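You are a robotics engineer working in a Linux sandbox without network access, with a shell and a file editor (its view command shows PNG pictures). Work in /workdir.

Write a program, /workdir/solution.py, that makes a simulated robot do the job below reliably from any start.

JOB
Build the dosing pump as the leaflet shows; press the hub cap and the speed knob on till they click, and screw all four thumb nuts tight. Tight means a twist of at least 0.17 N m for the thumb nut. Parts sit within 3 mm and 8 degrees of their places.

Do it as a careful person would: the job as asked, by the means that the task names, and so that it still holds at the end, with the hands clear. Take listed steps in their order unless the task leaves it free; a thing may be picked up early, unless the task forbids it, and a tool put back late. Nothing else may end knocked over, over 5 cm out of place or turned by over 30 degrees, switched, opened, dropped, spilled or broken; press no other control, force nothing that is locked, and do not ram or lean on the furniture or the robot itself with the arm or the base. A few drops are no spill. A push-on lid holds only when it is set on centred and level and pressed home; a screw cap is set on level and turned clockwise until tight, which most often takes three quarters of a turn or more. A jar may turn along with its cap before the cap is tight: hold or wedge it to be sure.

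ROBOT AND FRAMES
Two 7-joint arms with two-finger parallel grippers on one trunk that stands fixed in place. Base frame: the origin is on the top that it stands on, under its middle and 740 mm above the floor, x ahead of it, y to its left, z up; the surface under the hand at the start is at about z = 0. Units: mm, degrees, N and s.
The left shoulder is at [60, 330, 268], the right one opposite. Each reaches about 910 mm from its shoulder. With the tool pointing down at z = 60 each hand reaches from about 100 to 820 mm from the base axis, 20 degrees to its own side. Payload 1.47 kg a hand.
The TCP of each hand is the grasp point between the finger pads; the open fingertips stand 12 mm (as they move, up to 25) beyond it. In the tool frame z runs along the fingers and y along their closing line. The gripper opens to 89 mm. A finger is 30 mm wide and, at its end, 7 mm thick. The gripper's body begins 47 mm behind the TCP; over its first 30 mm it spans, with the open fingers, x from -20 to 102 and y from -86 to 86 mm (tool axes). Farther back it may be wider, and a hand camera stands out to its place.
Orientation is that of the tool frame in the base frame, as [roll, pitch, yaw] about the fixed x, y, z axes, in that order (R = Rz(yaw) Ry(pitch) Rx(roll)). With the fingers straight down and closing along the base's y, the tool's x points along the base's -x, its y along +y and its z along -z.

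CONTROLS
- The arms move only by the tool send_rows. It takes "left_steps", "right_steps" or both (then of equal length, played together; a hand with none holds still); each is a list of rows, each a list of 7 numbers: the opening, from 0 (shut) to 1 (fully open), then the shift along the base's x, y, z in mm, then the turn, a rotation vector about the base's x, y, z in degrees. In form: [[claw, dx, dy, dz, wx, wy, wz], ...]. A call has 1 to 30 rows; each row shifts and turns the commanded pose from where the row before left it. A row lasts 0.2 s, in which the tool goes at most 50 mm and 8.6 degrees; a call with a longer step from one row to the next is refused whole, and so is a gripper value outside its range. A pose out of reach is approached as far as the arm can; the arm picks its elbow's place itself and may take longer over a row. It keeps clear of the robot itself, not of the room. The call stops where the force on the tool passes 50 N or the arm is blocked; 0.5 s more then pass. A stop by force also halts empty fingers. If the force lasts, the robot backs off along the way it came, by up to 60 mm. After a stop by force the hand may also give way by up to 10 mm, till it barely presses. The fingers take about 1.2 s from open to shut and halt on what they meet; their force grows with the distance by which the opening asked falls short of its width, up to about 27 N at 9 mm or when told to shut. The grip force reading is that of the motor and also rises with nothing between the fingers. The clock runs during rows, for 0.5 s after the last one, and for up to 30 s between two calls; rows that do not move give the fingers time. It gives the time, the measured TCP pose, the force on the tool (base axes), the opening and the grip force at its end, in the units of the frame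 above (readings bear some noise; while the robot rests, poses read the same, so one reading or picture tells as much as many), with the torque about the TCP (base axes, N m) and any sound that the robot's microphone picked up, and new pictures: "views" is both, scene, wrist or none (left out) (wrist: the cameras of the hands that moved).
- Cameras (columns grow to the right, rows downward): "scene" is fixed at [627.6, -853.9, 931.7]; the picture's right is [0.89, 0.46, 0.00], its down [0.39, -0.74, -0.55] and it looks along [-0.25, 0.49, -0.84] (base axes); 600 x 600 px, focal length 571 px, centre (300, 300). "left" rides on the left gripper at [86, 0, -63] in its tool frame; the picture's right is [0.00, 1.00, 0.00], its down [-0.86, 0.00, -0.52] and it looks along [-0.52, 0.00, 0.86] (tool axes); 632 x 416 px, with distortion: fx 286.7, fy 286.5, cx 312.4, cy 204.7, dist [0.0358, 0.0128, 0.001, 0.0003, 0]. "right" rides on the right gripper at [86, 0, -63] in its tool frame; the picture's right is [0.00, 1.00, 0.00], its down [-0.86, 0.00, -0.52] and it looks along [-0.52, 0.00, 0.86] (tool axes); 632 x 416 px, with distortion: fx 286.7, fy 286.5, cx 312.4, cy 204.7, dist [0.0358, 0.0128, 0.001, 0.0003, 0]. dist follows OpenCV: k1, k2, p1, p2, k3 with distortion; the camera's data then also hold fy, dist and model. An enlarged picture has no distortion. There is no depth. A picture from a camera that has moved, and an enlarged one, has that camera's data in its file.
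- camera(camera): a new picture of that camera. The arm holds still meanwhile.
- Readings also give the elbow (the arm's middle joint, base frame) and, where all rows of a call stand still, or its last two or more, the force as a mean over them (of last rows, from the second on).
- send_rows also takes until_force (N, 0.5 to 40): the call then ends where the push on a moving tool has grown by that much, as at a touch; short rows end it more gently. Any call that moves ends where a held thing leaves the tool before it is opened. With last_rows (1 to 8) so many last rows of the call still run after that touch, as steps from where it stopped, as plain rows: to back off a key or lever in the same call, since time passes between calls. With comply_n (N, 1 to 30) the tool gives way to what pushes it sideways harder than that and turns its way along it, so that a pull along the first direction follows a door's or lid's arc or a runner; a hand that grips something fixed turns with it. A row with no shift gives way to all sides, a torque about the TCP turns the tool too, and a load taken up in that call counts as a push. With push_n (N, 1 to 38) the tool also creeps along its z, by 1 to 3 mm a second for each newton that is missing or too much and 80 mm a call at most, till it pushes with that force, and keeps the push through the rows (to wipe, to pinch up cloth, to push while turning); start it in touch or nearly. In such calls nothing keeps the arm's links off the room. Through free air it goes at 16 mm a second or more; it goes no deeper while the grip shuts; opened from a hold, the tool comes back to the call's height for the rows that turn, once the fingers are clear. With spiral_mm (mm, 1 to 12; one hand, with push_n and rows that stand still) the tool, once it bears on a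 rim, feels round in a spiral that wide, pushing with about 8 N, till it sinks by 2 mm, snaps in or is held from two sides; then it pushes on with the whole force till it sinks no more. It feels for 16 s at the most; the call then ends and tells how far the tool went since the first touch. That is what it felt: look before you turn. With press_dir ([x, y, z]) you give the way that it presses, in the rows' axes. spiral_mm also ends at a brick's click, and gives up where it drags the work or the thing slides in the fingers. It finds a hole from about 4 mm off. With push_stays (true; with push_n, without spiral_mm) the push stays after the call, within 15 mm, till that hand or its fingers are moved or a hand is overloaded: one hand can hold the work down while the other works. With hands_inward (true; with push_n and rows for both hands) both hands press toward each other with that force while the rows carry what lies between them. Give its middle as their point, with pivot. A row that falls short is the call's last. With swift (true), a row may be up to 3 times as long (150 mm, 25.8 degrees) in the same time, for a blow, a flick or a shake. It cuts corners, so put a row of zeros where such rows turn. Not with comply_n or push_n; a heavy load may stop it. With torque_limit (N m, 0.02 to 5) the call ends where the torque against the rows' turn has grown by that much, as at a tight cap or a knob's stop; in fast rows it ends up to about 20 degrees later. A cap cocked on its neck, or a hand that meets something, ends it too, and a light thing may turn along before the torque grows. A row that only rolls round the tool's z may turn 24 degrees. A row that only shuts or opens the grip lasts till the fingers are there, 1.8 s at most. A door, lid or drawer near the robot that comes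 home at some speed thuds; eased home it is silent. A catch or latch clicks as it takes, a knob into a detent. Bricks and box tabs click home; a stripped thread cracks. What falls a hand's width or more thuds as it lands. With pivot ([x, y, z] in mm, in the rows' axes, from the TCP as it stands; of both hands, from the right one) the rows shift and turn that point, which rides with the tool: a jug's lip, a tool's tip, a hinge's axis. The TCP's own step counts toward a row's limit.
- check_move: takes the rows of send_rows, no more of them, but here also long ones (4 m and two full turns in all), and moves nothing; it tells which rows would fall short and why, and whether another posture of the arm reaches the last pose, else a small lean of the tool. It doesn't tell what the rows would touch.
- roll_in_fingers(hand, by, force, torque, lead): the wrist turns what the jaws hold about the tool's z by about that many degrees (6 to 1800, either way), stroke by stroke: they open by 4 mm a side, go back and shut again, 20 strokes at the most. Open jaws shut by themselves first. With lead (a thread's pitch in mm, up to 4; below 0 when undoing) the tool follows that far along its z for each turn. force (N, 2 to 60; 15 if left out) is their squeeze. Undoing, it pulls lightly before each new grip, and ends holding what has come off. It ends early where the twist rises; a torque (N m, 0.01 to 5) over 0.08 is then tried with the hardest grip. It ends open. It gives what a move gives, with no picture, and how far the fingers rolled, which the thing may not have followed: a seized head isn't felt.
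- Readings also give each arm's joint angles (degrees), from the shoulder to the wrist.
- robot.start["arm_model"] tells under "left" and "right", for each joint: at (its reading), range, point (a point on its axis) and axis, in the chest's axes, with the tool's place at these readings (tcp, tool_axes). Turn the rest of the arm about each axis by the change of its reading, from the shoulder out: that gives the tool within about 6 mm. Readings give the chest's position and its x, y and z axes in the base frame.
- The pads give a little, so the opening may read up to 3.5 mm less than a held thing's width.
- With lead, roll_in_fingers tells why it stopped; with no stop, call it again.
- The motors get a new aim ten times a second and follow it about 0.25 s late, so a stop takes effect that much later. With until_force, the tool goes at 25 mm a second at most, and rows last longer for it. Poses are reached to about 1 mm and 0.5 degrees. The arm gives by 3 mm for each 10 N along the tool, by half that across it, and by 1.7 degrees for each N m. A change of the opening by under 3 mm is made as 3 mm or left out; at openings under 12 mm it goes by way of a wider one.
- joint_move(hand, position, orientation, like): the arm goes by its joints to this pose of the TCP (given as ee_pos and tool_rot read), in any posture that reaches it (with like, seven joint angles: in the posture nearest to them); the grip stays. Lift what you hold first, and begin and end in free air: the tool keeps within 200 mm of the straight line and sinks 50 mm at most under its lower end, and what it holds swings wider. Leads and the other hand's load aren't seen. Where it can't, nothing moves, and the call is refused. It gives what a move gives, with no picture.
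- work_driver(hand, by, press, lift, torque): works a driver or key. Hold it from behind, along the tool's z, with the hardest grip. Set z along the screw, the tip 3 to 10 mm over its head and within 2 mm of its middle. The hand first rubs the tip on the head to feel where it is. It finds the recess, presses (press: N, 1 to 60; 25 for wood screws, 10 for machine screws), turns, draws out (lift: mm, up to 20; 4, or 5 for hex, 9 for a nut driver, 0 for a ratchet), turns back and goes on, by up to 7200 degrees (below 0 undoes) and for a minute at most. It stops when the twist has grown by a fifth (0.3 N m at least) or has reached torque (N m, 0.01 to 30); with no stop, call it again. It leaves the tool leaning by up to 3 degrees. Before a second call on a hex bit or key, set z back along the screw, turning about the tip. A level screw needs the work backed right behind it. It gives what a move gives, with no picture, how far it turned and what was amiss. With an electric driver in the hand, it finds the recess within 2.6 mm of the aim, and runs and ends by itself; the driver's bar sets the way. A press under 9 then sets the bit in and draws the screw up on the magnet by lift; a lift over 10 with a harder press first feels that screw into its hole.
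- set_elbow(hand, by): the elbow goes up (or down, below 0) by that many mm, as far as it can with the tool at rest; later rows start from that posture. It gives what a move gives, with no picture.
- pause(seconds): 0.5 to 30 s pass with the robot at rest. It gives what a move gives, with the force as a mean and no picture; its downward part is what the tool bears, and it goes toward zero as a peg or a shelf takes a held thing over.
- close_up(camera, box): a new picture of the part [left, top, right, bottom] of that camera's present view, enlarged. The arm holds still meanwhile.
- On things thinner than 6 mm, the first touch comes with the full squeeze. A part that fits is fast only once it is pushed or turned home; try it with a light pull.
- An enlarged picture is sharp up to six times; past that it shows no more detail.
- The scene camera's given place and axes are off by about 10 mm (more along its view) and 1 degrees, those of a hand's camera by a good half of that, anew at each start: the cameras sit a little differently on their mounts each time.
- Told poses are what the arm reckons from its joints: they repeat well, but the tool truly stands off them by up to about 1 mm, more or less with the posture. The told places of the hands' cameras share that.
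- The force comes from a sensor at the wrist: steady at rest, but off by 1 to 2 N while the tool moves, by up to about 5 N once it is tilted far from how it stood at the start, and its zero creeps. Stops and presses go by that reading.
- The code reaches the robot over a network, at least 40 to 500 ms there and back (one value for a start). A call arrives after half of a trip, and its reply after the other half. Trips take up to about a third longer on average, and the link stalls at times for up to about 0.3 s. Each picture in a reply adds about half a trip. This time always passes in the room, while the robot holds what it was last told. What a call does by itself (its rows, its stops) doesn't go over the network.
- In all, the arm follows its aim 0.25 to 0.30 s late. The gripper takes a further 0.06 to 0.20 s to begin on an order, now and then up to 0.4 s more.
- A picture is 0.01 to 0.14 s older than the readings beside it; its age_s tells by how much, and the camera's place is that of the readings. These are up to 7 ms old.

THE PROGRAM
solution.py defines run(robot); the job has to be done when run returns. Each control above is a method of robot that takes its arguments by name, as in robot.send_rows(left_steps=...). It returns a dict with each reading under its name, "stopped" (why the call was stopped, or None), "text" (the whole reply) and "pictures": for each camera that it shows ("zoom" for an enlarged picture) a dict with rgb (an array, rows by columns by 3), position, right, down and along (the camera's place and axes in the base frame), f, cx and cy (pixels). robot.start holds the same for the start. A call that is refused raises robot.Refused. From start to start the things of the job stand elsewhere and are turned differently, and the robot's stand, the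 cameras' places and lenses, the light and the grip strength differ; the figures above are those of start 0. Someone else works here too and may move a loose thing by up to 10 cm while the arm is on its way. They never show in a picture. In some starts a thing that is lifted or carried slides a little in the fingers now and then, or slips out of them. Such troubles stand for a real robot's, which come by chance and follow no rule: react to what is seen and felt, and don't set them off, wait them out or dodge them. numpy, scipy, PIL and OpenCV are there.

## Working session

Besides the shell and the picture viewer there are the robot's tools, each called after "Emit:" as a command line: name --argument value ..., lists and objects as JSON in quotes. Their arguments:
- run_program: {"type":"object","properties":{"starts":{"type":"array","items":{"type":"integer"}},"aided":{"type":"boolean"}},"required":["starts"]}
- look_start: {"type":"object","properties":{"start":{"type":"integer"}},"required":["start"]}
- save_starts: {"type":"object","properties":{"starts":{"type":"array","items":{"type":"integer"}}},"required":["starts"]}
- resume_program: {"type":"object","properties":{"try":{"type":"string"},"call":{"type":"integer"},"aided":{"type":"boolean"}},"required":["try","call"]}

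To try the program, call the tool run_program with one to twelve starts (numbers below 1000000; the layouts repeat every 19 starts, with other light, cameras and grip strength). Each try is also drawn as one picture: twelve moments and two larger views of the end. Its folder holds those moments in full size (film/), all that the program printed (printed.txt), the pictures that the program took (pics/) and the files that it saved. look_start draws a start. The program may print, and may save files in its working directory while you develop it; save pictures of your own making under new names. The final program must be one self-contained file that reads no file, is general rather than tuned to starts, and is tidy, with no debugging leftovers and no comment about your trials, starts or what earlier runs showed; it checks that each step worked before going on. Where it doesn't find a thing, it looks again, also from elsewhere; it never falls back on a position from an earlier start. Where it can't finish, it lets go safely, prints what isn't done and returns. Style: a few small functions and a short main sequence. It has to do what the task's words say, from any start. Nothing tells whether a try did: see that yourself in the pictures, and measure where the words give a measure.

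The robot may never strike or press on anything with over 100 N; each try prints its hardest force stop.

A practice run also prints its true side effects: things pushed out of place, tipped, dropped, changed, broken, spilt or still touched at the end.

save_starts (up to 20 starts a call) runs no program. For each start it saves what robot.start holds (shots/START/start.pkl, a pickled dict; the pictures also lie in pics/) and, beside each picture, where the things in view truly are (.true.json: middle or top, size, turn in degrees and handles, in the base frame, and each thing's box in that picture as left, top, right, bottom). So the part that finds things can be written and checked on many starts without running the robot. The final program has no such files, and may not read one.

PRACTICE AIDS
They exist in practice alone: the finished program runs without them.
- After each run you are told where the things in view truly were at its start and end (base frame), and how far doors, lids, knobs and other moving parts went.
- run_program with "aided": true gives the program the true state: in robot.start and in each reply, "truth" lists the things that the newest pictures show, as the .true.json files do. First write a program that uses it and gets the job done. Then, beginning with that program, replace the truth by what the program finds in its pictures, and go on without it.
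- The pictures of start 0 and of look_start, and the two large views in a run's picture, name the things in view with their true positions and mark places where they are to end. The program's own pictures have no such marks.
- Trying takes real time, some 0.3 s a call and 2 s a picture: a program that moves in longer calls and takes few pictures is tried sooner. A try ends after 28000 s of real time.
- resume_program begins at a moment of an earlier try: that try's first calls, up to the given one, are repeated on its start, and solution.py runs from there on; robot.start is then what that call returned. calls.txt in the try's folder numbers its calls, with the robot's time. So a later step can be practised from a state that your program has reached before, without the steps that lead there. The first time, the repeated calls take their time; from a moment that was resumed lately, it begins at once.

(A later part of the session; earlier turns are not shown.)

View /workdir/w/m1.png

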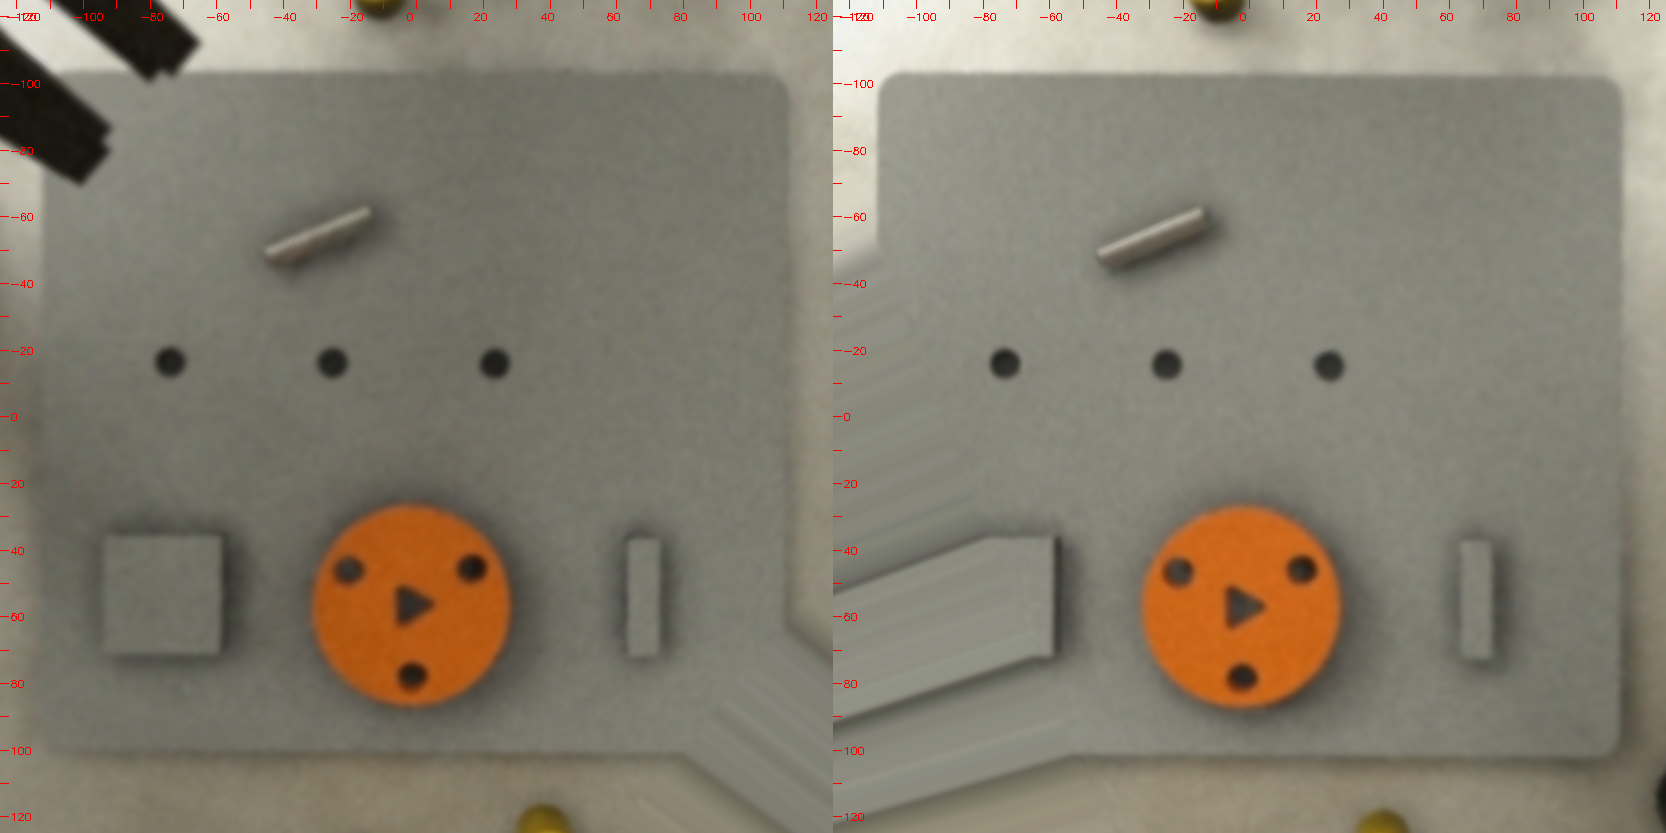

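```bash
cd /workdir; wc -l src/*.py; cat src/a_geometry.py src/b_vision.py src/c_models.py
```

```text
  193 src/a_geometry.py
  187 src/b_vision.py
   90 src/c_models.py
   96 src/d_survey.py
  247 src/e_hand.py
   84 src/f_kinds.py
   93 src/g_bench.py
  184 src/h_find.py
  237 src/i_handle.py
  213 src/j_build.py
 1624 total
"""Builds the dosing pump with the right arm, guided by the camera on its hand.

Each part is a small geometric model that is fitted to the edges in the pictures: where it lies,
how it sits in the fingers, and whether it has reached its seat. Units are mm, degrees and N.
"""
import itertools
from contextlib import suppress
from dataclasses import dataclass
from functools import lru_cache

import cv2
import numpy as np
from numpy.linalg import det, inv, norm
from scipy.optimize import least_squares
from scipy.spatial import ConvexHull
from scipy.spatial.transform import Rotation


class Trouble(Exception):
    """A step did not work."""


class Lost(Trouble):
    """A part is nowhere to be seen."""


class OutOfReach(Trouble):
    """The hand has no free way to where it should go."""


# ---------------------------------------------------------------- poses (4 x 4 matrices)

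X, Y, Z = np.eye(3)


def frame(position=(0, 0, 0), turn=(0, 0, 0)):
    pose = np.eye(4)
    pose[:3, :3] = Rotation.from_rotvec(np.array(turn, float), degrees=True).as_matrix()
    pose[:3, 3] = position
    return pose


def at(x=0, y=0, z=0, yaw=0):
    return frame((x, y, z), yaw * Z)


def apply(pose, points):
    return np.asarray(points, float) @ pose[:3, :3].T + pose[:3, 3]


def nudged(pose, shift=(0, 0, 0), turn=(0, 0, 0)):
    """The pose shifted, and turned about its own origin, along the base's axes."""
    return frame(pose[:3, 3] + shift, turn) @ frame(-pose[:3, 3]) @ pose


def turn_between(start, end):
    return Rotation.from_matrix(end[:3, :3] @ start[:3, :3].T).as_rotvec(degrees=True)


def move_between(start, end):
    return np.r_[(end - start)[:3, 3], turn_between(start, end)]


def heading(vector):
    return np.degrees(np.arctan2(vector[1], vector[0]))


def polar(radius, angle, z=0):
    return np.array([radius * np.cos(np.radians(angle)), radius * np.sin(np.radians(angle)), z])


def wrap(angle, period=360):
    return (angle + period / 2) % period - period / 2


def lean(pose):
    return np.degrees(np.arccos(np.clip(pose[2, 2], -1, 1)))


def unit(vectors):
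    return vectors / (norm(vectors, axis=-1, keepdims=True) + 1e-12)


def cheapest(options):
    """Options that begin with their cost, in order and without the hopeless ones."""
    return sorted((option for option in options if option[0] < 40), key=lambda option: option[0])


# ---------------------------------------------------------------- shapes

def circle(radius, z=0, x=0, y=0):
    count = 24 if radius < 6 else 40
    return np.array([polar(radius, angle, z) + (x, y, 0) for angle in np.arange(count) * 360 / count])


def lathe(*profile, x=0, y=0):
    return np.vstack([circle(radius, z, x, y) for radius, z in profile])


def rectangle(xs, ys, z):
    return np.array([(xs[i], ys[j], z) for i, j in ((0, 0), (1, 0), (1, 1), (0, 1))], float)


def box(xs, ys, zs):
    return np.vstack([rectangle(xs, ys, z) for z in zs])


def rounded_square(half, radius, z):
    return np.array([polar((half - radius) * 2 ** .5, corner, z) + polar(radius, corner + step)
                     for corner in (45, 135, 225, 315) for step in (-45, -27, -9, 9, 27, 45)])


def triangle(side, tip, z):
    """A triangle with cut corners, from the distances of its sides and tips; one tip is at +x."""
    half = (2 * side - tip) / 3 ** .5
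    return np.vstack([apply(at(yaw=yaw), [(tip, -half, z), (tip, half, z)]) for yaw in (0, 120, 240)])


def ball(points):
    middle = (points.min(0) + points.max(0)) / 2
    return middle, norm(points - middle, axis=1).max()


def surface_points(hull, spacing):
    """Points spread over a convex hull."""
    points = []
    for corners in hull.points[hull.simplices]:
        count = int(np.ceil(norm(corners - np.roll(corners, 1, 0), axis=1).max() / spacing))
        shares = [(i, j, count - i - j) for i in range(count + 1) for j in range(count + 1 - i)]
        points.append(np.array(shares) @ corners / count)
    points = np.vstack([hull.points] + points)
    return points[np.unique((points / spacing * 1.5).round(), axis=0, return_index=True)[1]]


class Shape:
    """Convex solids, and closed rims that lie on their top or bottom faces."""

    def __init__(self, solids, top_rims=(), bottom_rims=(), spacing=1.0):
        self.corners = np.vstack(solids)
        self.middle, self.radius = ball(self.corners)
        self.balls = [ball(solid) for solid in solids]
        self.planes, self.skins, edges = [], [], []
        for solid in solids:
            hull = ConvexHull(solid)
            self.planes.append(np.unique(hull.equations.round(5), axis=0))
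            self.skins.append(surface_points(hull, max(4, 2 * spacing)))
            normals = hull.equations[:, :3]
            for face, (corners, neighbours) in enumerate(zip(hull.simplices, hull.neighbors)):
                for k, other in enumerate(neighbours):
                    bend = normals[face] @ normals[other]
                    if face < other and bend < .9999:
                        ends = solid[np.delete(corners, k)]
                        edges.append((*ends, normals[face], normals[other], bend < .9))
        for rims, normal in ((top_rims, Z), (bottom_rims, -Z)):
            edges += [(a, b, normal, normal, True) for rim in rims for a, b in zip(rim, np.roll(rim, 1, 0))]
        pieces = []
        for a, b, *faces in edges:
            count = int(np.ceil(norm(b - a) / spacing))
            pieces += [(a + (b - a) * (k + .5) / count, (b - a) / count, *faces) for k in range(count)]
        self.points, self.spans, self.left, self.right, self.sharp = map(np.array, zip(*pieces))

    def hides(self, pose, points, eye):
        """Tells for each point whether the shape stands between it and the eye."""
        points, eye = apply(inv(pose), points), apply(inv(pose), eye)
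        hidden, rays = np.zeros(len(points), bool), unit(points - eye)
        for planes, (middle, radius) in zip(self.planes, self.balls):
            near = norm(np.cross(middle - eye, rays), axis=1) < radius
            start = points[near] @ planes[:, :3].T + planes[:, 3] + .25
            rate = planes[:, :3] @ eye + planes[:, 3] + .25 - start + 1e-9
            crossing = -start / rate
            hidden[near] |= np.where(rate < 0, crossing, 0).max(1) < np.where(rate > 0, crossing, 1).min(1)
        return hidden

    def outline(self, pose, view):
        """The edge pieces that the view shows: their points, directions and lengths."""
        sight = apply(inv(pose), view.eye) - self.points
        left, right = (self.left * sight).sum(1) > 0, (self.right * sight).sum(1) > 0
        drawn = (left != right) | (self.sharp & left)
        points, spans = apply(pose, self.points[drawn]), self.spans[drawn] @ pose[:3, :3].T
        keep = view.shows(points)
        if len(self.planes) > 1:
            keep &= ~self.hides(pose, points, view.eye)
        points, spans = points[keep], spans[keep]
        return points, unit(spans), norm(np.cross(spans, unit(points - view.eye)), axis=1)

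    def foot(self, pose):
        return apply(pose, self.corners)[:, 2].min()

    def rested(self, attitude, place):
        """The pose with this attitude in which the shape's middle stands over the place, its foot on it."""
        pose = nudged(attitude, place - apply(attitude, self.middle))
        return nudged(pose, (place[2] - self.foot(pose)) * Z)


# ---------------------------------------------------------------- seeing

def told_pose(picture):
    pose = frame(picture['position'])
    axes = np.column_stack([picture['right'], picture['down'], picture['along']])
    pose[:3, :3] = Rotation.from_matrix(axes).as_matrix()
    return pose


class View:
    """A picture from a camera at a pose. Screens are the (shape, pose) pairs that hide things in it."""

    def __init__(self, picture, pose, screens=()):
        self.picture, self.pose, self.screens, self.blurred = picture, pose, list(screens), {}
        self.eye = pose[:3, 3]
        self.size = np.array(picture['rgb'].shape[1::-1])
        self.focal, self.centre = picture['f'], np.array([picture['cx'], picture['cy']])

    def remounted(self, mount):
        return View(self.picture, told_pose(self.picture) @ mount, self.screens)

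    def stretch(self, flat):
        k1, k2 = self.picture.get('dist', (0, 0))[:2]
        square = np.minimum((flat ** 2).sum(-1, keepdims=True), 3)
        return 1 + k1 * square + k2 * square ** 2

    def project(self, points):
        local = apply(inv(self.pose), points)
        flat = local[..., :2] / np.maximum(local[..., 2:], 1e-3)
        return flat * self.stretch(flat) * self.focal + self.centre

    def rays(self, pixels):
        flat = bent = (np.asarray(pixels, float) - self.centre) / self.focal
        for _ in range(6):
            flat = bent / self.stretch(flat)
        return unit(flat @ self.pose[:3, :2].T + self.pose[:3, 2])

    def drop(self, rays, z):
        """Where rays from the eye meet the level z."""
        return self.eye + rays * (z - self.eye[2]) / np.minimum(rays[..., 2:], -1e-3)

    def pixel(self, point):
        """The size of a pixel at that point."""
        return max((point - self.eye) @ self.pose[:3, 2], 1) / self.focal

    def inside(self, points):
        pixels = self.project(points)
        return ((pixels > 3) & (pixels < self.size - 3)).all(-1)

    def shows(self, points):
        seen = self.inside(points)
        for shape, pose in self.screens:
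            seen[seen] = ~shape.hides(pose, points[seen], self.eye)
        return seen

    def uncovered(self, things, margin):
        """A mask of the picture without what these (shape, pose) pairs cover, grown by a margin in pixels."""
        mask = np.ones(self.size[::-1], np.uint8)
        for shape, pose in things:
            for skin in shape.skins:
                points = apply(pose, skin)
                local = apply(inv(self.pose), points)
                points = points[norm(local[:, :2], axis=1) < 4 * local[:, 2]]
                if len(points) > 2:
                    cv2.fillConvexPoly(mask, cv2.convexHull(self.project(points).astype(np.int32)), 0)
        return cv2.erode(mask, np.ones((2 * margin + 1,) * 2, np.uint8), borderValue=0)

    def free(self, grid, known=()):
        """1 at those points of a grid that are in the picture and apart from the screens and the known things."""
        mask = self.uncovered([*self.screens, *known], 3)
        return cv2.remap(mask, self.project(grid).astype(np.float32), None, cv2.INTER_NEAREST)

    def sample(self, grid, step):
        """The colours at a two-dimensional grid of points, smoothed to suit their spacing."""
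        blur = round(max(.7, .6 * step / self.pixel(grid.reshape(-1, 3).mean(0))) * 3) / 3
        if blur not in self.blurred:
            self.blurred[blur] = cv2.GaussianBlur(self.picture['rgb'].astype(np.float32), (0, 0), blur)
        pixels = (self.project(grid) - .5).astype(np.float32)
        return cv2.remap(self.blurred[blur], pixels, None, cv2.INTER_LINEAR, borderMode=cv2.BORDER_REPLICATE)


def level_grid(centre, half, step):
    """Points on the level of the centre; x runs along the rows, y down the columns."""
    count = int(half / step)
    y, x = np.mgrid[-count:count + 1, -count:count + 1] * step
    return np.dstack([x, y, 0 * x]) + centre


def edge_field(colours):
    """For each pixel the edge's doubled direction, with a length that levels off at 1."""
    dx, dy = (cv2.Sobel(colours, cv2.CV_32F, *order, scale=1 / 8) for order in ((1, 0), (0, 1)))
    size = np.sqrt((dx * dx + dy * dy).sum(2, keepdims=True))
    return np.dstack([(dy * dy - dx * dx).sum(2), -2 * (dx * dy).sum(2)]) / (size * (size + 8) + 1e-6)


def correlate(edges, cells, directions, lengths, count):
    """Slides an outline, given in cells from its middle, over an edge field; gives the best score and shift."""
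    angles = 2 * np.arctan2(directions[:, 1], directions[:, 0])
    cells = np.clip(cells.round().astype(int) + count, 0, 2 * count)
    template = np.zeros((2 * count + 1, 2 * count + 1, 2), np.float32)
    np.add.at(template, (cells[:, 1], cells[:, 0]), np.c_[np.cos(angles), np.sin(angles)] * lengths[:, None])
    scores = cv2.matchTemplate(edges, template, cv2.TM_CCORR) / np.sqrt(lengths.sum() + 1)
    _, score, _, cell = cv2.minMaxLoc(scores)
    return score, np.append(np.array(cell) - len(scores) // 2, 0)


def search(shape, guesses, view, reach):
    """Slides each guessed pose sideways over the picture; gives the slid poses, the best match first."""
    centre = apply(guesses[0], shape.middle)
    step = max(view.pixel(centre), (min(shape.radius, 30) + reach) / 130)
    half = 1.4 * shape.radius
    edges = edge_field(view.sample(level_grid(centre, half + reach, step), step))
    matches = []
    for guess in guesses:
        points, directions, lengths = shape.outline(guess, view)
        flat, ahead = (view.drop(p - view.eye, centre[2]) - centre for p in (points, points + directions))
        score, shift = correlate(edges, flat[:, :2] / step, ahead - flat, lengths, int(half / step))
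        matches.append((score, nudged(guess, shift * step)))
    return [pose for _, pose in sorted(matches, key=lambda match: -match[0])]


def edges_across(view, points, normals, reach):
    """The offsets and strengths of the picture's edges along a short line through each point."""
    step = max(view.pixel(points.mean(0)), reach / 10)
    count = int(np.ceil(reach / step)) + 3
    offsets = np.arange(-count, count + 1) * step
    colours = view.sample(points[:, None] + offsets[:, None] * normals[:, None], step)
    slope = norm(colours[:, 2:] - colours[:, :-2], axis=2) / 2
    before, here, after = slope[:, :-2], slope[:, 1:-1], slope[:, 2:]
    peak = (here >= before) & (here > after)
    fine = np.where(peak, (after - before) / (2 * (2 * here - before - after) + 1e-6), 0)
    return offsets[2:-2] + fine * step, peak * here ** 2 / (here ** 2 + 16), step


@dataclass
class Fit:
    pose: np.ndarray
    share: float = 0  # how much of the expected outline was found
    spread: float = 0  # the same, with all directions in the picture counting alike
    length: float = 0  # how long that outline is

    @property
    def merit(self):
        return self.spread * self.length ** .25


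def refine(shape, pose, views, leeway, reach=1.5):
    """Fits the pose to the edges. Leeway holds the likely shifts and turns as rows of six numbers."""
    leeway = np.diag(leeway) if np.ndim(leeway) == 1 else np.array(leeway)
    total = np.zeros(len(leeway))
    for span in (reach, reach / 2, .5, .3):
        middle, pieces = apply(pose, shape.middle), []
        for view in views:
            points, directions, lengths = shape.outline(pose, view)
            if len(points) > 5:
                normals = unit(np.cross(directions, points - view.eye))
                rates = np.c_[normals, np.radians(np.cross(points - middle, normals))] @ leeway.T
                edges = edges_across(view, points, normals, 2 * span)
                pieces.append((rates, unit(normals @ view.pose[:3, :2]), lengths, *edges))
        if not pieces:
            return Fit(pose)
        change = np.zeros(len(leeway))
        for _ in range(6):
            matrix, pull, found, expected = np.eye(len(leeway)), -total, 0, 0
            for rates, across, lengths, offsets, strengths, step in pieces:
                width = max(span / 2, .7 * step)
                near = strengths * np.exp(-.5 * ((offsets - (rates @ change)[:, None]) / width) ** 2)
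                aim = (near * offsets).sum(1) / (near.sum(1) + 1e-9)
                weights = near.max(1) * lengths
                found, expected = found + across.T * weights @ across, expected + across.T * lengths @ across
                matrix = matrix + rates.T * weights @ rates / width ** 2 / 8
                pull = pull + rates.T @ (aim * weights) / width ** 2 / 8
            change = np.linalg.solve(matrix, pull)
        total += change
        move = change @ leeway
        pose = frame(middle + move[:3], move[3:]) @ frame(-middle) @ pose
    spread = np.sqrt(abs(det(found)) / det(expected + 2 * np.eye(2)))
    return Fit(pose, found.trace() / expected.trace(), spread, expected.trace())


def locate(shape, guesses, view, reach, leeway, tries=6):
    """The best fit that any of the guessed poses leads to; shaken once, lest it cling to a shadow's edge."""
    fits = [refine(shape, pose, [view], leeway) for pose in search(shape, guesses, view, reach)[:tries]]
    best = max(fits, key=lambda fit: fit.merit)
    fits += [refine(shape, nudged(best.pose, polar(2.2, angle)), [view], leeway) for angle in range(0, 360, 60)]
    return max(fits, key=lambda fit: fit.merit)

# ---------------------------------------------------------------- the pump; a part's origin is at its foot

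DECK, SHAFT_TOP, STUD_TOP, DIAL_TOP = 62, 112, 138, 76  # heights on the motor, whose origin is under the shaft
DIAL_X, SLOT_X, BOARD = 94, 17.85, 12
PITCH, TIGHT = 1, .24  # of a thumb nut: mm a turn, and N m with a margin over the 0.17 asked for
STUDS = [(40, 40), (-40, 40), (-40, -40), (40, -40)]
PIN_PLACES = [tuple(polar(21, angle)[:2]) for angle in (90, 210, 330)]


def stud(x=0, y=0):
    return lathe((3, 120), (3, STUD_TOP - 1), (2, STUD_TOP), x=x, y=y)


def disc(height, bore, through):
    top, foot = ([triangle(4.6, 7.05, z)] + [circle(bore, z, x, y) for x, y in PIN_PLACES] for z in (height, 0))
    return Shape([lathe((28.9, 0), (28.9, height))], top, foot if through else foot[:1])


def plate(height):
    return np.vstack([rounded_square(49.9, 6, z) for z in (0, height)])


def stud_holes(z):
    return [circle(3.65, z, x, y) for x, y in STUDS]


def slot_rim(x):
    half = [(4.85, -50), (4.85, -46.1), (7.85, -46.1), (7.85, -39.6), (4.85, -39.6), (4.85, -31)]
    return np.array([(x + dx, y, 56) for dx, y in half + [(-dx, y) for dx, y in half[::-1]]])


def barb(*profile):
    return apply(frame((0, 0, 12.2), 90 * X), lathe(*profile))


TICKS = [apply(at(DIAL_X, 0, DECK, angle), rectangle((17.85, 22.15), (-.5, .5), 0)) for angle in range(-30, 211, 30)]
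MARKS = [rectangle((x - 8.1, x + 8.1), (-58.6, -51.4), DECK) for x in (-18, 18)]
DIAL_SHAFT = lathe((3, DECK), (3, DIAL_TOP - 1), (2, DIAL_TOP), x=DIAL_X)
DRIVE_SHAFT = np.vstack([triangle(4, 6.7, DECK), triangle(4, 6.7, SHAFT_TOP - .4), triangle(3.65, 6.5, SHAFT_TOP)])
MOTOR = Shape([box((-63.5, 123.5), (-61, 61), (0, DECK)), DRIVE_SHAFT, DIAL_SHAFT]
              + [lathe((3, DECK), (3, STUD_TOP), x=x, y=y) for x, y in STUDS], TICKS + MARKS, spacing=2)
LANDMARKS = Shape([stud(x, y) for x, y in STUDS] + [DIAL_SHAFT], TICKS + MARKS)
DIAL = Shape([DIAL_SHAFT], TICKS)
SHAFT = Shape([DRIVE_SHAFT])
WASHER = Shape([lathe((14.45, 0), (15.05, .6), (15.05, 3.4), (14.45, 4))], [circle(7.75, 4)], [circle(7.75, 0)])
DRIVE, KEEPER = disc(9, 4.45, False), disc(7, 4.75, True)
PIN = Shape([lathe((2.8, 0), (4, 1.2), (4, 34.8), (2.8, 36))])
ROLLER = Shape([lathe((8.4, 0), (9, .6), (9, 19.4), (8.4, 20))], [circle(5, 20)], [circle(5, 0)])
CAP = Shape([lathe((10.5, 0), (11, .5), (11, 12), (10, 13))], [], [circle(7.3, 0)])
HOUSING = Shape([plate(56)], [circle(33.5, 56), slot_rim(-SLOT_X), slot_rim(SLOT_X)] + stud_holes(56),
                [circle(33.5, 0)] + stud_holes(0), spacing=2)
FITTING = Shape([box((-8.8, 8.8), (-5.6, 5.6), (.3, 28.9)), box((-4, 4), (5.6, 11.7), (0, 29)),
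                 box((-6.8, 6.8), (11.7, 16.4), (.3, 28.9)), barb((3.3, 5.6), (3.3, 10.8)),
                 barb((4.3, 10.8), (3.3, 15.7)), barb((4.3, 15.7), (2.9, 21.8))])
COVER = Shape([plate(5), lathe((11, 5), (11, 18.8), (9.7, 20))], stud_holes(5), spacing=2)
NUT = Shape([lathe((12.5, 5.5), (12.5, 15.25), (11.9, 16)), lathe((6, 0), (6, 5.5))], [circle(4, 16)], [circle(4, 0)])
KNOB = Shape([lathe((14, 0), (14, 16.5), (12.5, 18))], [], [circle(3.6, 0)])
TRAY = Shape([box((-115, 115), (-105, 105), (0, BOARD))], spacing=4)
MAT = Shape([box((-90, 90), (-120, 120), (0, BOARD))], spacing=4)
LEAFLET = Shape([np.vstack([rectangle((-212, 212), (0, 160), 0), rectangle((-212, 212), (150, 160), 260)])], spacing=8)


# ---------------------------------------------------------------- the robot and its room

BASE = np.array([60., -330., 0.])  # the right arm's foot
TABLE = at(yaw=-45)  # x runs along the table's front edge, y toward the wall
TRUNK = Shape([lathe((52, 0), (52, 95)), box((-120, 73), (-30, 30), (90, 112)), lathe((20, 100), (14, 700))], spacing=6)
ARM_FOOT = Shape([lathe((65, 0), (65, 12)), lathe((48, 12), (48, 170)), box((-100, 0), (-30, 30), (0, 80))], spacing=6)
WALL = Shape([box((0, 1100), (520, 540), (0, 700))], spacing=20)


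def on_table(points):
    along, back, _ = np.moveaxis(apply(inv(TABLE), points), -1, 0)
    return (abs(along - 520) < 540) & (abs(back - 95) < 335) & (norm((points - BASE)[..., :2], axis=-1) < 860)


def finger_reach(width):
    """How far the fingertips stand beyond the TCP at this opening."""
    return np.sqrt(55 ** 2 - (width / 2 - 9) ** 2) - 29.9


@lru_cache
def fingers(width):
    """The fingers and their links in the tool's frame, a little oversize."""
    tip, inner = finger_reach(width) + 1.5, width / 2 - .7
    one = [np.vstack([rectangle((-17, 17), (inner, inner + thick), tip - back) for back, thick in ((0, 9), (46, 20))]),
           np.vstack([rectangle((-20, 20), (inner, inner + thick), tip - back) for back, thick in ((38, 40), (90, 60))])]
    return Shape(one + [solid * (1, -1, 1) for solid in one], spacing=8)
```

```bash
cd /workdir; cat src/d_survey.py src/e_hand.py src/f_kinds.py
```

```text
# ---------------------------------------------------------------- finding things in the overview pictures

OVERVIEW_MIDDLE, OVERVIEW_HALF = np.array([350., -335., 0.]), 620


def raised_points(views):
    """Features above the table that two views share, once each is redrawn on a plane that leans like the leaflet."""
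    sift, features, points = cv2.SIFT_create(1200, contrastThreshold=.025), [], []
    grid = apply(TABLE @ frame((430, 310, 90), 60 * X), level_grid(0 * Z, 400, 1.2)[125:-165])
    for view in views:
        grey = cv2.cvtColor(view.sample(grid, 1.2), cv2.COLOR_RGB2GRAY).astype(np.uint8)
        keys, looks = sift.detectAndCompute(grey, view.free(grid))
        if keys:
            columns, rows = np.round([key.pt for key in keys]).astype(int).T
            features.append((view.eye, unit(grid[rows, columns] - view.eye), unit(looks)))
    for (eye, rays, looks), (other_eye, other_rays, other_looks) in itertools.combinations(features, 2):
        baseline, likeness = other_eye - eye, looks @ other_looks.T
        partners = other_rays[likeness.argmax(1)]
        normals = np.cross(rays, partners)
        depths = (np.cross(baseline, partners) * normals).sum(1) / ((normals ** 2).sum(1) + 1e-9)
        meeting = (abs((unit(np.cross(rays, baseline)) * partners).sum(1)) < .025) & (depths > 120)
        points += [point for point in (eye + rays * depths[:, None])[meeting & (likeness.max(1) > .88)] if 15 < point[2] < 265]
    points = np.reshape(points, (-1, 3))
    return points[np.unique((points / (20, 20, 200)).round(), axis=0, return_index=True)[1]]


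def find_leaflet(views):
    """The leaflet's pose: the leaning plane that holds the most raised features."""
    points, planes = raised_points(views), []
    for yaw in range(-90, 1):
        along, back, up = apply(at(yaw=-yaw), points).T
        feet = back - up * np.tan(np.radians(30))
        planes += [(along[abs(feet - foot) < 5], yaw, foot) for foot in feet]
    along, yaw, foot = max(planes, key=lambda plane: len(plane[0]), default=((), 0, 0))
    if len(along) < 10:
        raise Trouble('the leaflet was not found')
    guesses = [at(yaw=yaw) @ at(np.median(along) + shift, foot) for shift in range(-140, 141, 10)]
    return max((refine(LEAFLET, guess, views, [6, 3, 0, 0, 0, 1], 5) for guess in guesses),
               key=lambda fit: fit.share * fit.length).pose


def mosaic(views, known, z, step, measure):
    """A measure of the colours in all views, laid onto the level z, without what the known things cover."""
    grid = level_grid(OVERVIEW_MIDDLE + z * Z, OVERVIEW_HALF, step)
    total, weights = 0, 1e-4
    for view in views:
        weight = (view.free(grid, known) * unit(view.eye - grid)[..., 2] ** 12)[..., None]
        total, weights = total + weight * np.atleast_3d(measure(view.sample(grid, step))), weights + weight
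    return (total / weights * on_table(grid)[..., None]).astype(np.float32), grid


def find_large(shape, z, foot, views, known, period=360):
    """The likeliest pose of a large thing, by the edges of its face at the height z over its foot."""
    step = shape.radius / 40
    edges, _ = mosaic(views, known, foot + z, step, edge_field)
    face = shape.sharp & (abs(shape.points[:, 2] - z) < .1)
    matches = []
    for yaw in np.arange(0, period, 3):
        pose = at(yaw=yaw) @ frame(-shape.middle * (1, 1, 0))
        spans = apply(at(yaw=yaw), shape.spans[face])
        score, shift = correlate(edges, apply(pose, shape.points[face])[:, :2] / step, spans, norm(spans, axis=1), 40)
        matches.append((score, nudged(pose, OVERVIEW_MIDDLE + shift * step + foot * Z)))
    return refine(shape, max(matches, key=lambda match: match[0])[1], views, [4, 4, 0, 0, 0, 3], 4).pose


def peaks(score, grid, least, count):
    """The grid's points with the highest scores, at least 22 mm apart."""
    spots = []
    while score.max() > least and len(spots) < count:
        spots.append(grid.reshape(-1, 3)[score.argmax()])
        score = score * (norm(grid - spots[-1], axis=2) > 22)
    return spots


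def painted(colours, paint):
    """1 where white-balanced colours have this paint: a range of hues, or None for something small and dark."""
    hue, saturation, value = cv2.split(cv2.cvtColor(colours.astype(np.float32), cv2.COLOR_RGB2HSV))
    if paint is None:
        surround = cv2.morphologyEx(value, cv2.MORPH_CLOSE, np.ones((31, 31)))
        return ((value < .5 * surround) & (saturation < .35)).astype(np.float32)
    return ((abs(wrap(hue - np.mean(paint))) < np.ptp(paint) / 2) & (saturation > .33) & (value > 25)).astype(np.float32)


def painted_spots(views, known, z, paint, balance):
    share, grid = mosaic(views, known, z, 2, lambda colours: painted(colours * balance, paint))
    return peaks(cv2.GaussianBlur(share, (0, 0), 3), grid, .15, 12)


def outlined_spots(views, known, z):
    """Places with closed outlines that belong to nothing known, the clearest first."""
    edges, grid = mosaic(views, known, z, 1.3, edge_field)
    edges *= np.maximum(1 - .3 / (norm(edges, axis=2, keepdims=True) + 1e-6), 0)
    all_edges, straight = (cv2.GaussianBlur(part, (0, 0), 6) for part in (norm(edges, axis=2), edges))
    return peaks(all_edges - norm(straight, axis=2), grid, .005, 20)


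# ---------------------------------------------------------------- the hand

GAP = 3  # between an open finger and the part
WRIST = 300  # behind the TCP
CLOSE = 125  # nearer than this to its own foot, the arm barely lets the hand come
MAST = 100, 205  # the bearing of the mast from the arm's foot, and the radius at which the wrist passes it
SHOULDER = 76, 321  # the radius and height of the place near the shoulder to which the wrist cannot fold


def tool_pose(position, yaw, tilt=0):
    """The fingers point down with the camera behind the yaw's direction; a tilt swings them to its side."""
    return frame(position, yaw * Z) @ frame(turn=(tilt + 180) * Y)


def backed(pose, distance):
    return pose @ at(z=-distance)


def raised(pose, distance):
    return nudged(pose, distance * Z)


def from_foot(pose):
    return norm((pose[:3, 3] - BASE)[:2])


def wrist(pose):
    """Where the wrist is, seen from the arm's foot, and how far it is rolled; 180 is the middle of its range."""
    place = backed(pose, WRIST)[:3, 3] - BASE
    return norm(place[:2]), heading(place), (heading(pose[:, 1]) - 90 - heading(place)) % 360


def steep(pose):
    """Whether the fingers are nearer to level than to upright."""
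    return pose[2, 2] > -.7


def strain(pose):
    """How awkward a pose is for the arm. A steep tool must point sideways, or the wrist would hang under it."""
    radius, _, roll = wrist(pose)
    fold = np.hypot(radius - SHOULDER[0], backed(pose, WRIST)[2, 3] - SHOULDER[1])
    if min(radius, fold) < 100 or steep(pose) and (radius < 300 or abs(roll - 180) < 70):
        return np.inf
    cramped = max(0, 139 - fold, (190 - radius) / 2) / 7 + max(0, CLOSE - from_foot(pose)) / 3
    return (abs(roll - 180) / 130) ** 6 + cramped + max(0, radius - 700) / 7


def at_rest(pose):
    """An upright pose high over the table, on the side of this pose's wrist but away from the trunk."""
    bearing = min(wrist(pose)[1], 50)
    return tool_pose(BASE + polar(420, bearing, 340), bearing + 180)


def hand_boxes(width):
    """The room that the hand takes as it comes in and opens from this width: ranges of x, of |y| and of z."""
    tip, inner, outer = max(finger_reach(width), finger_reach(width + 2 * GAP)), width / 2, width / 2 + GAP
    finger = [(15, 7.5, 0), (8.5, 14, 8), (14, 20, 37), (14, 33, 49), (7, 50, 58)]
    body = [(-20, 20, 0, 52, -220, -47), (0, 102, 0, 24, -220, -47), (-42, 42, 0, 55, -220, -77), (-58, 58, 0, 58, -380, -210)]
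    return [(-half, half, inner, outer + thick, -220, tip - back) for half, thick, back in finger] + body


def clearance(points, pose, boxes, ahead=0):
    """The least sideways gap between the points and the hand as it goes that far ahead along its z."""
    corners = [(x, side * y, z) for *xs, _, y, _, z in boxes for x in xs for side in (-1, 1)]
    if apply(pose, corners)[:, 2].min() < 0:
        return -1
    x, y, z = apply(inv(pose), points).T
    near = (abs(x) < 130) & (abs(y) < 120)
    x, y, z = x[near], abs(y[near]), z[near]
    return min(np.max([x0 - x, x - x1, y0 - y, y - y1], axis=0)[(z > z0) & (z < z1 + ahead)].min(initial=25)
               for x0, x1, y0, y1, z0, z1 in boxes)


def swing(start, goal, height, ramp=.25, spacing=22):
    """Poses from start to goal in which the wrist goes round the arm's foot, and the tool by way of a height."""
    first, last = np.array(wrist(start)), np.array(wrist(goal))
    last[1] = first[1] + wrap(last[1] - first[1])
    _, sweep, roll = last - first
    tipping = turn_between(start, nudged(goal, turn=-(sweep + roll) * Z))
    haste = 2.5 if steep(start) else 1
    turning = abs(sweep + roll) + norm(tipping) * haste
    steps = max(norm((goal - start)[:3, 3]) + 2 * abs(sweep), 5 * turning) / spacing
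    stages = np.array([(0, start[2, 3]), (ramp, height), (1 - ramp, height), (1, goal[2, 3])])
    radii, path = [(0, first[0]), (1, last[0])], []
    if (first[1] - MAST[0]) * (last[1] - MAST[0]) < 0:
        radii[1:1] = sorted((np.clip((MAST[0] + side - first[1]) / sweep, .1, .9), MAST[1]) for side in (-15, 15))
    for a, b in zip(stages, stages[1:]):
        count = int(np.ceil(norm((b - a) * (steps, 1 / spacing))))
        for share, z in np.linspace(a, b, count + 1)[1:]:
            tipped = nudged(start, turn=tipping * min(share * haste, 1))
            pose = nudged(tipped, turn=(sweep + roll) * share * Z)
            place = BASE + polar(np.interp(share, *zip(*radii)), first[1] + sweep * share)
            pose[:3, 3] = (place + WRIST * pose[:3, 2]) * (1, 1, 0) + z * Z
            path.append(pose)
    return path[:-1] + [goal]


class Hand:
    """The right hand and its camera. Its pose is as measured; rows go on from its aim."""

    def __init__(self, robot):
        self.robot, self.claw, self.mount, self.aim, self.heard = robot, 1., np.eye(4), np.eye(4), ''
        self.read(robot.start)
        self.aim, self.idle, self.lens = self.pose, self.force, robot.start['pictures']['right']
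        self.camera = inv(self.pose) @ told_pose(self.lens)

    def read(self, reply):
        """Takes in a reply. A small miss of the aim is mostly the arm's jitter; a large one means it has moved."""
        self.pose = frame(reply['right_ee_pos'])
        self.pose[:3, :3] = Rotation.from_euler('xyz', reply['right_tool_rot'], degrees=True).as_matrix()
        self.width, self.force, self.joints = (reply[f'right_{name}'] for name in ('width', 'ft_force', 'joint angles'))
        self.heard += str(reply.get('heard') or '')
        miss = move_between(self.aim, self.pose)
        self.aim = nudged(self.aim, *np.split(miss * np.where(abs(miss) > 1.2, 1, .25), 2))
        return reply['stopped']

    def call(self, control, **arguments):
        try:
            return getattr(self.robot, control)(**arguments)
        except self.robot.Refused as refusal:
            raise Trouble(f'the robot refused a move: {refusal}') from refusal

    def rows(self, path, step, turn):
        rows = []
        for start, end in zip([self.aim] + path, path):
            move = move_between(start, end)
            count = int(max(norm(move[:3]) / step, norm(move[3:]) / turn)) + 1
            rows += [[self.claw, *(move / count).tolist()]] * count
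        return rows

    def send(self, rows, **options):
        """Plays the rows; gives the reason if they were stopped."""
        for first in range(0, len(rows), 30):
            for row in rows[first:first + 30]:
                self.aim = nudged(self.aim, row[1:4], row[4:])
            stopped = self.read(self.call('send_rows', right_steps=rows[first:first + 30], **options))
            if stopped and 'left the tool' in stopped:
                raise Trouble('the part has slipped out of the fingers')
            if stopped:
                return stopped
        return None

    def stay(self, count, **options):
        return self.send([[self.claw] + [0.] * 6] * count, **options)

    def follow(self, path, step=48):
        stopped = self.send(self.rows(path, step, 8.4))
        if not stopped and 1.5 < abs(move_between(self.pose, path[-1])).max() < 12:
            stopped = self.send(self.rows(path[-1:], step, 8.4))
        if stopped or abs(move_between(self.pose, path[-1])).max() > 5:
            raise Trouble(f'the arm {stopped or "fell short"}')
        self.idle = self.force

    def lift(self, distance):
        """Goes straight up, or back along the fingers if they reach in toward the arm's foot."""
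        back = backed if self.aim[2, 0] < -.1 and from_foot(self.aim) < 300 else raised
        self.follow([back(self.aim, distance / 4), back(self.aim, distance)], 20)

    def feel(self, goal, step, force):
        """Goes straight to the goal, or until it meets something, and eases off; gives the distance left."""
        stopped = self.send(self.rows([goal], step, 1.5), until_force=force)
        left = norm(self.pose[:3, 3] - goal[:3, 3])
        if not stopped and left > 1.5 and norm(self.force) > 3:
            self.aim = goal
            self.send(self.rows([self.pose], 10, 1.5))
        return left

    def sink(self, z, step, force):
        """Feels straight down to a height; gives the height that is left."""
        self.feel(raised(self.aim, z - self.aim[2, 3]), step, force)
        return self.pose[2, 3] - z

    def ease_in(self, z, force):
        """Presses down toward a height and gives way to where a chamfer pushes it; tells whether it got there."""
        for _ in range(4):
            if self.pose[2, 3] > z:
                self.stay(4, push_n=force)
            if self.pose[2, 3] > z:
                aside = np.subtract(self.force, self.idle) * (1, 1, 0)
                self.send([[self.claw, *(aside * .6 / max(norm(aside), 1)).tolist(), 0., 0., 0.]])
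        return self.pose[2, 3] <= z

    def grip(self, width):
        self.claw = float(np.clip(width / 88.8, 0, 1))
        self.stay(2)

    def roll(self, turns, torque):
        """Screws down what is between the fingers and leaves them open; tells whether it has come tight."""
        left, tight = turns * 360, False
        while left > 30 and not tight:
            reply = self.call('roll_in_fingers', hand='right', by=min(left, 1800), force=20, torque=torque, lead=PITCH)
            self.read(reply)
            self.aim, self.claw = self.pose, self.width / 88.8
            left, tight = left - max(reply['fingers rolled'], 120), 'rose to the torque' in reply['text']
        return tight

    def keep_posture(self):
        """Keeps the elbow and the wrist up, away from the table; tells whether they are."""
        if abs(self.joints[2]) > 25:
            with suppress(Trouble):
                self.read(self.call('set_elbow', hand='right', by=100))
        return abs(self.joints[2]) < 80 and not (steep(self.pose) and self.joints[5] < 10)

    def unwind(self):
        """Goes up and takes a plain posture, in which the wrist can roll far either way."""
        rest = at_rest(self.pose)
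        with suppress(Trouble):
            self.lift(max(300 - self.pose[2, 3], 0))
        with suppress(Trouble):
            if self.pose[2, 3] > 180:
                self.follow(swing(self.aim, rest, rest[2, 3])[::-2][::-1])
        with suppress(Trouble):
            angles = Rotation.from_matrix(rest[:3, :3]).as_euler('xyz', degrees=True)
            self.read(self.call('joint_move', hand='right', position=rest[:3, 3].tolist(), orientation=angles.tolist(),
                                like=[float(wrist(rest)[1]), -10, 0, 110, 0, 80, 0]))
        self.aim = self.pose

    def reaches(self, path, onward):
        rows = self.rows([*path[::-1 - len(path) // 25][::-1], *onward], 2000, 170)
        return 'short' not in self.call('check_move', right_steps=rows)['text']

    def foresee(self, pose, screens=()):
        """The view that the camera would have from this pose of the tool."""
        return View(self.lens, pose @ self.camera @ self.mount, screens)

    def look(self, point=None, radius=None, screens=()):
        """A new picture, enlarged around a point if one is given."""
        if point is None:
            picture = self.call('camera', camera='right')['pictures']['right']
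        else:
            whole = self.foresee(self.pose)
            half = np.clip(radius / whole.pixel(point), 36, 200)
            middle = np.clip(whole.project(point), half, whole.size - half)
            area = [int(value) for value in (*(middle - half), *(middle + half))]
            picture = self.call('close_up', camera='right', box=area)['pictures']['zoom']
        return View(picture, told_pose(picture) @ self.mount, [(fingers(round(self.width)), self.pose), *screens])


def park_left_arm(robot):
    place, rows = np.array(robot.start['left_ee_pos'], float), []
    for goal in (np.array([*place[:2], max(place[2], 400)]), np.array([230, 170, 560])):
        count = int(norm(goal - place) / 45) + 1
        rows += [[1., *((goal - place) / count).tolist(), 0., 0., 0.]] * count
        place = goal
    robot.send_rows(left_steps=rows)


# ---------------------------------------------------------------- the kinds of parts and how they are gripped

ROUND, THIRDS = range(0, 360, 15), range(0, 360, 120)


@dataclass
class Grip:
    pose: np.ndarray  # of the tool, in the part's frame
    width: float
    cost: float = 0
    tipping: float = 0  # how far the hand tilts on before it sets the part down again
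    hold: np.ndarray = None  # the part's pose in the tool's frame, if the fingers turn it as they close


def grips(width, tips, yaws=(0,), offsets=((0, 0),), cost=0):
    """Grips from above with the fingertips at these heights; those listed first are preferred."""
    return [Grip(at(yaw=yaw) @ tool_pose((x, y, tip + finger_reach(width)), 0), width, cost + .4 * i + .3 * j)
            for i, tip in enumerate(tips) for j, (x, y) in enumerate(offsets) for yaw in yaws]


@dataclass(eq=False)
class Kind:
    name: str
    shape: Shape
    grips: list
    turns: tuple = ROUND  # the turns about its axis that leave it looking the same
    paint: tuple = ()  # its range of hues; None for black
    count: int = 1
    two_way: bool = False  # either end may be up
    face: float = 0  # on a large part, the height of the face by which it is found
    stand: float = 0  # the height of its foot where it is laid out
    tray_places: tuple = ()

    @property
    def round(self):
        return self.turns in (ROUND, THIRDS)

    def attitudes(self):
        """The ways in which it can rest on a table."""
        period = 360 // len(self.turns)
        yaws = [0] if self.turns is ROUND else range(0, period, 6)
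        tips = [0] if self.two_way or self.face else [0, 180]
        poses = [at(yaw=yaw) @ frame(turn=tip * X) for tip in tips for yaw in yaws]
        if np.ptp(self.shape.corners[:, 2]) > 10 and not self.face:
            sides = [90 * X] if self.turns is ROUND else [-90 * X, 90 * Y, -90 * Y]
            poses += [at(yaw=yaw) @ frame(turn=side) for side in sides for yaw in range(0, 180 if self.two_way else 360, 10)]
        return poses


@dataclass(eq=False)
class Thing:
    shape: Shape
    pose: np.ndarray
    kind: Kind = None

    @property
    def middle(self):
        return apply(self.pose, self.shape.middle)


BESIDE = ((0, 0), (5, 0), (-5, 0))
DISC_YAWS = range(0, 120, 15)
FITTING_GRIPS = [Grip(tool_pose((0, -10, tip + finger_reach(17.6)), yaw), 17.6, cost)
                 for tip, cost in ((9, 0), (15, .5)) for yaw in (90, 270)]
WALL_GRIPS = [Grip(at(yaw=yaw) @ tool_pose((0, 40, 44 + finger_reach(20)), turn), 20)
              for yaw in (0, 90, 270) for turn in (0, 180)]
YELLOW = (30, 75)

THRUST_WASHER = Kind('thrust washer', WASHER, grips(30, (-.8, .5)), two_way=True, stand=20, tray_places=[(70, 55)])
DRIVE_DISC = Kind('drive disc', DRIVE, grips(58, (0, 1.5), DISC_YAWS), THIRDS, None, stand=20, tray_places=[(-75, 55)])
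ROLLER_PIN = Kind('roller pin', PIN, grips(8, (20,), offsets=BESIDE), count=3, two_way=True,
                  stand=4, tray_places=[(-75, -15), (-25, -15), (25, -15)])
YELLOW_ROLLER = Kind('roller', ROLLER, grips(18, (6, 13.5), offsets=BESIDE), paint=YELLOW, count=3, two_way=True)
KEEPER_DISC = Kind('keeper disc', KEEPER, grips(58, (1.2,), DISC_YAWS), THIRDS, (8, 34), stand=20, tray_places=[(0, 55)])
HUB_CAP = Kind('hub cap', CAP, grips(22, (4,), offsets=BESIDE), paint=(85, 170))
TRACK_HOUSING = Kind('track housing', HOUSING, WALL_GRIPS, (0,), face=56)
INLET = Kind('inlet fitting', FITTING, FITTING_GRIPS, (0,), (185, 235))
OUTLET = Kind('outlet fitting', FITTING, FITTING_GRIPS, (0,), (-20, 12))
PUMP_COVER = Kind('cover', COVER, grips(22, (7,), range(0, 90, 15)), (0, 90, 180, 270), face=5, stand=20)
THUMB_NUT = Kind('thumb nut', NUT, grips(25, (5,), offsets=BESIDE), paint=YELLOW, count=4)
SPEED_KNOB = Kind('speed knob', KNOB, grips(28, (4, 9), offsets=BESIDE), paint=None)
KINDS = [TRACK_HOUSING, PUMP_COVER, KEEPER_DISC, DRIVE_DISC, THRUST_WASHER, ROLLER_PIN,
         HUB_CAP, THUMB_NUT, YELLOW_ROLLER, INLET, OUTLET, SPEED_KNOB]
```

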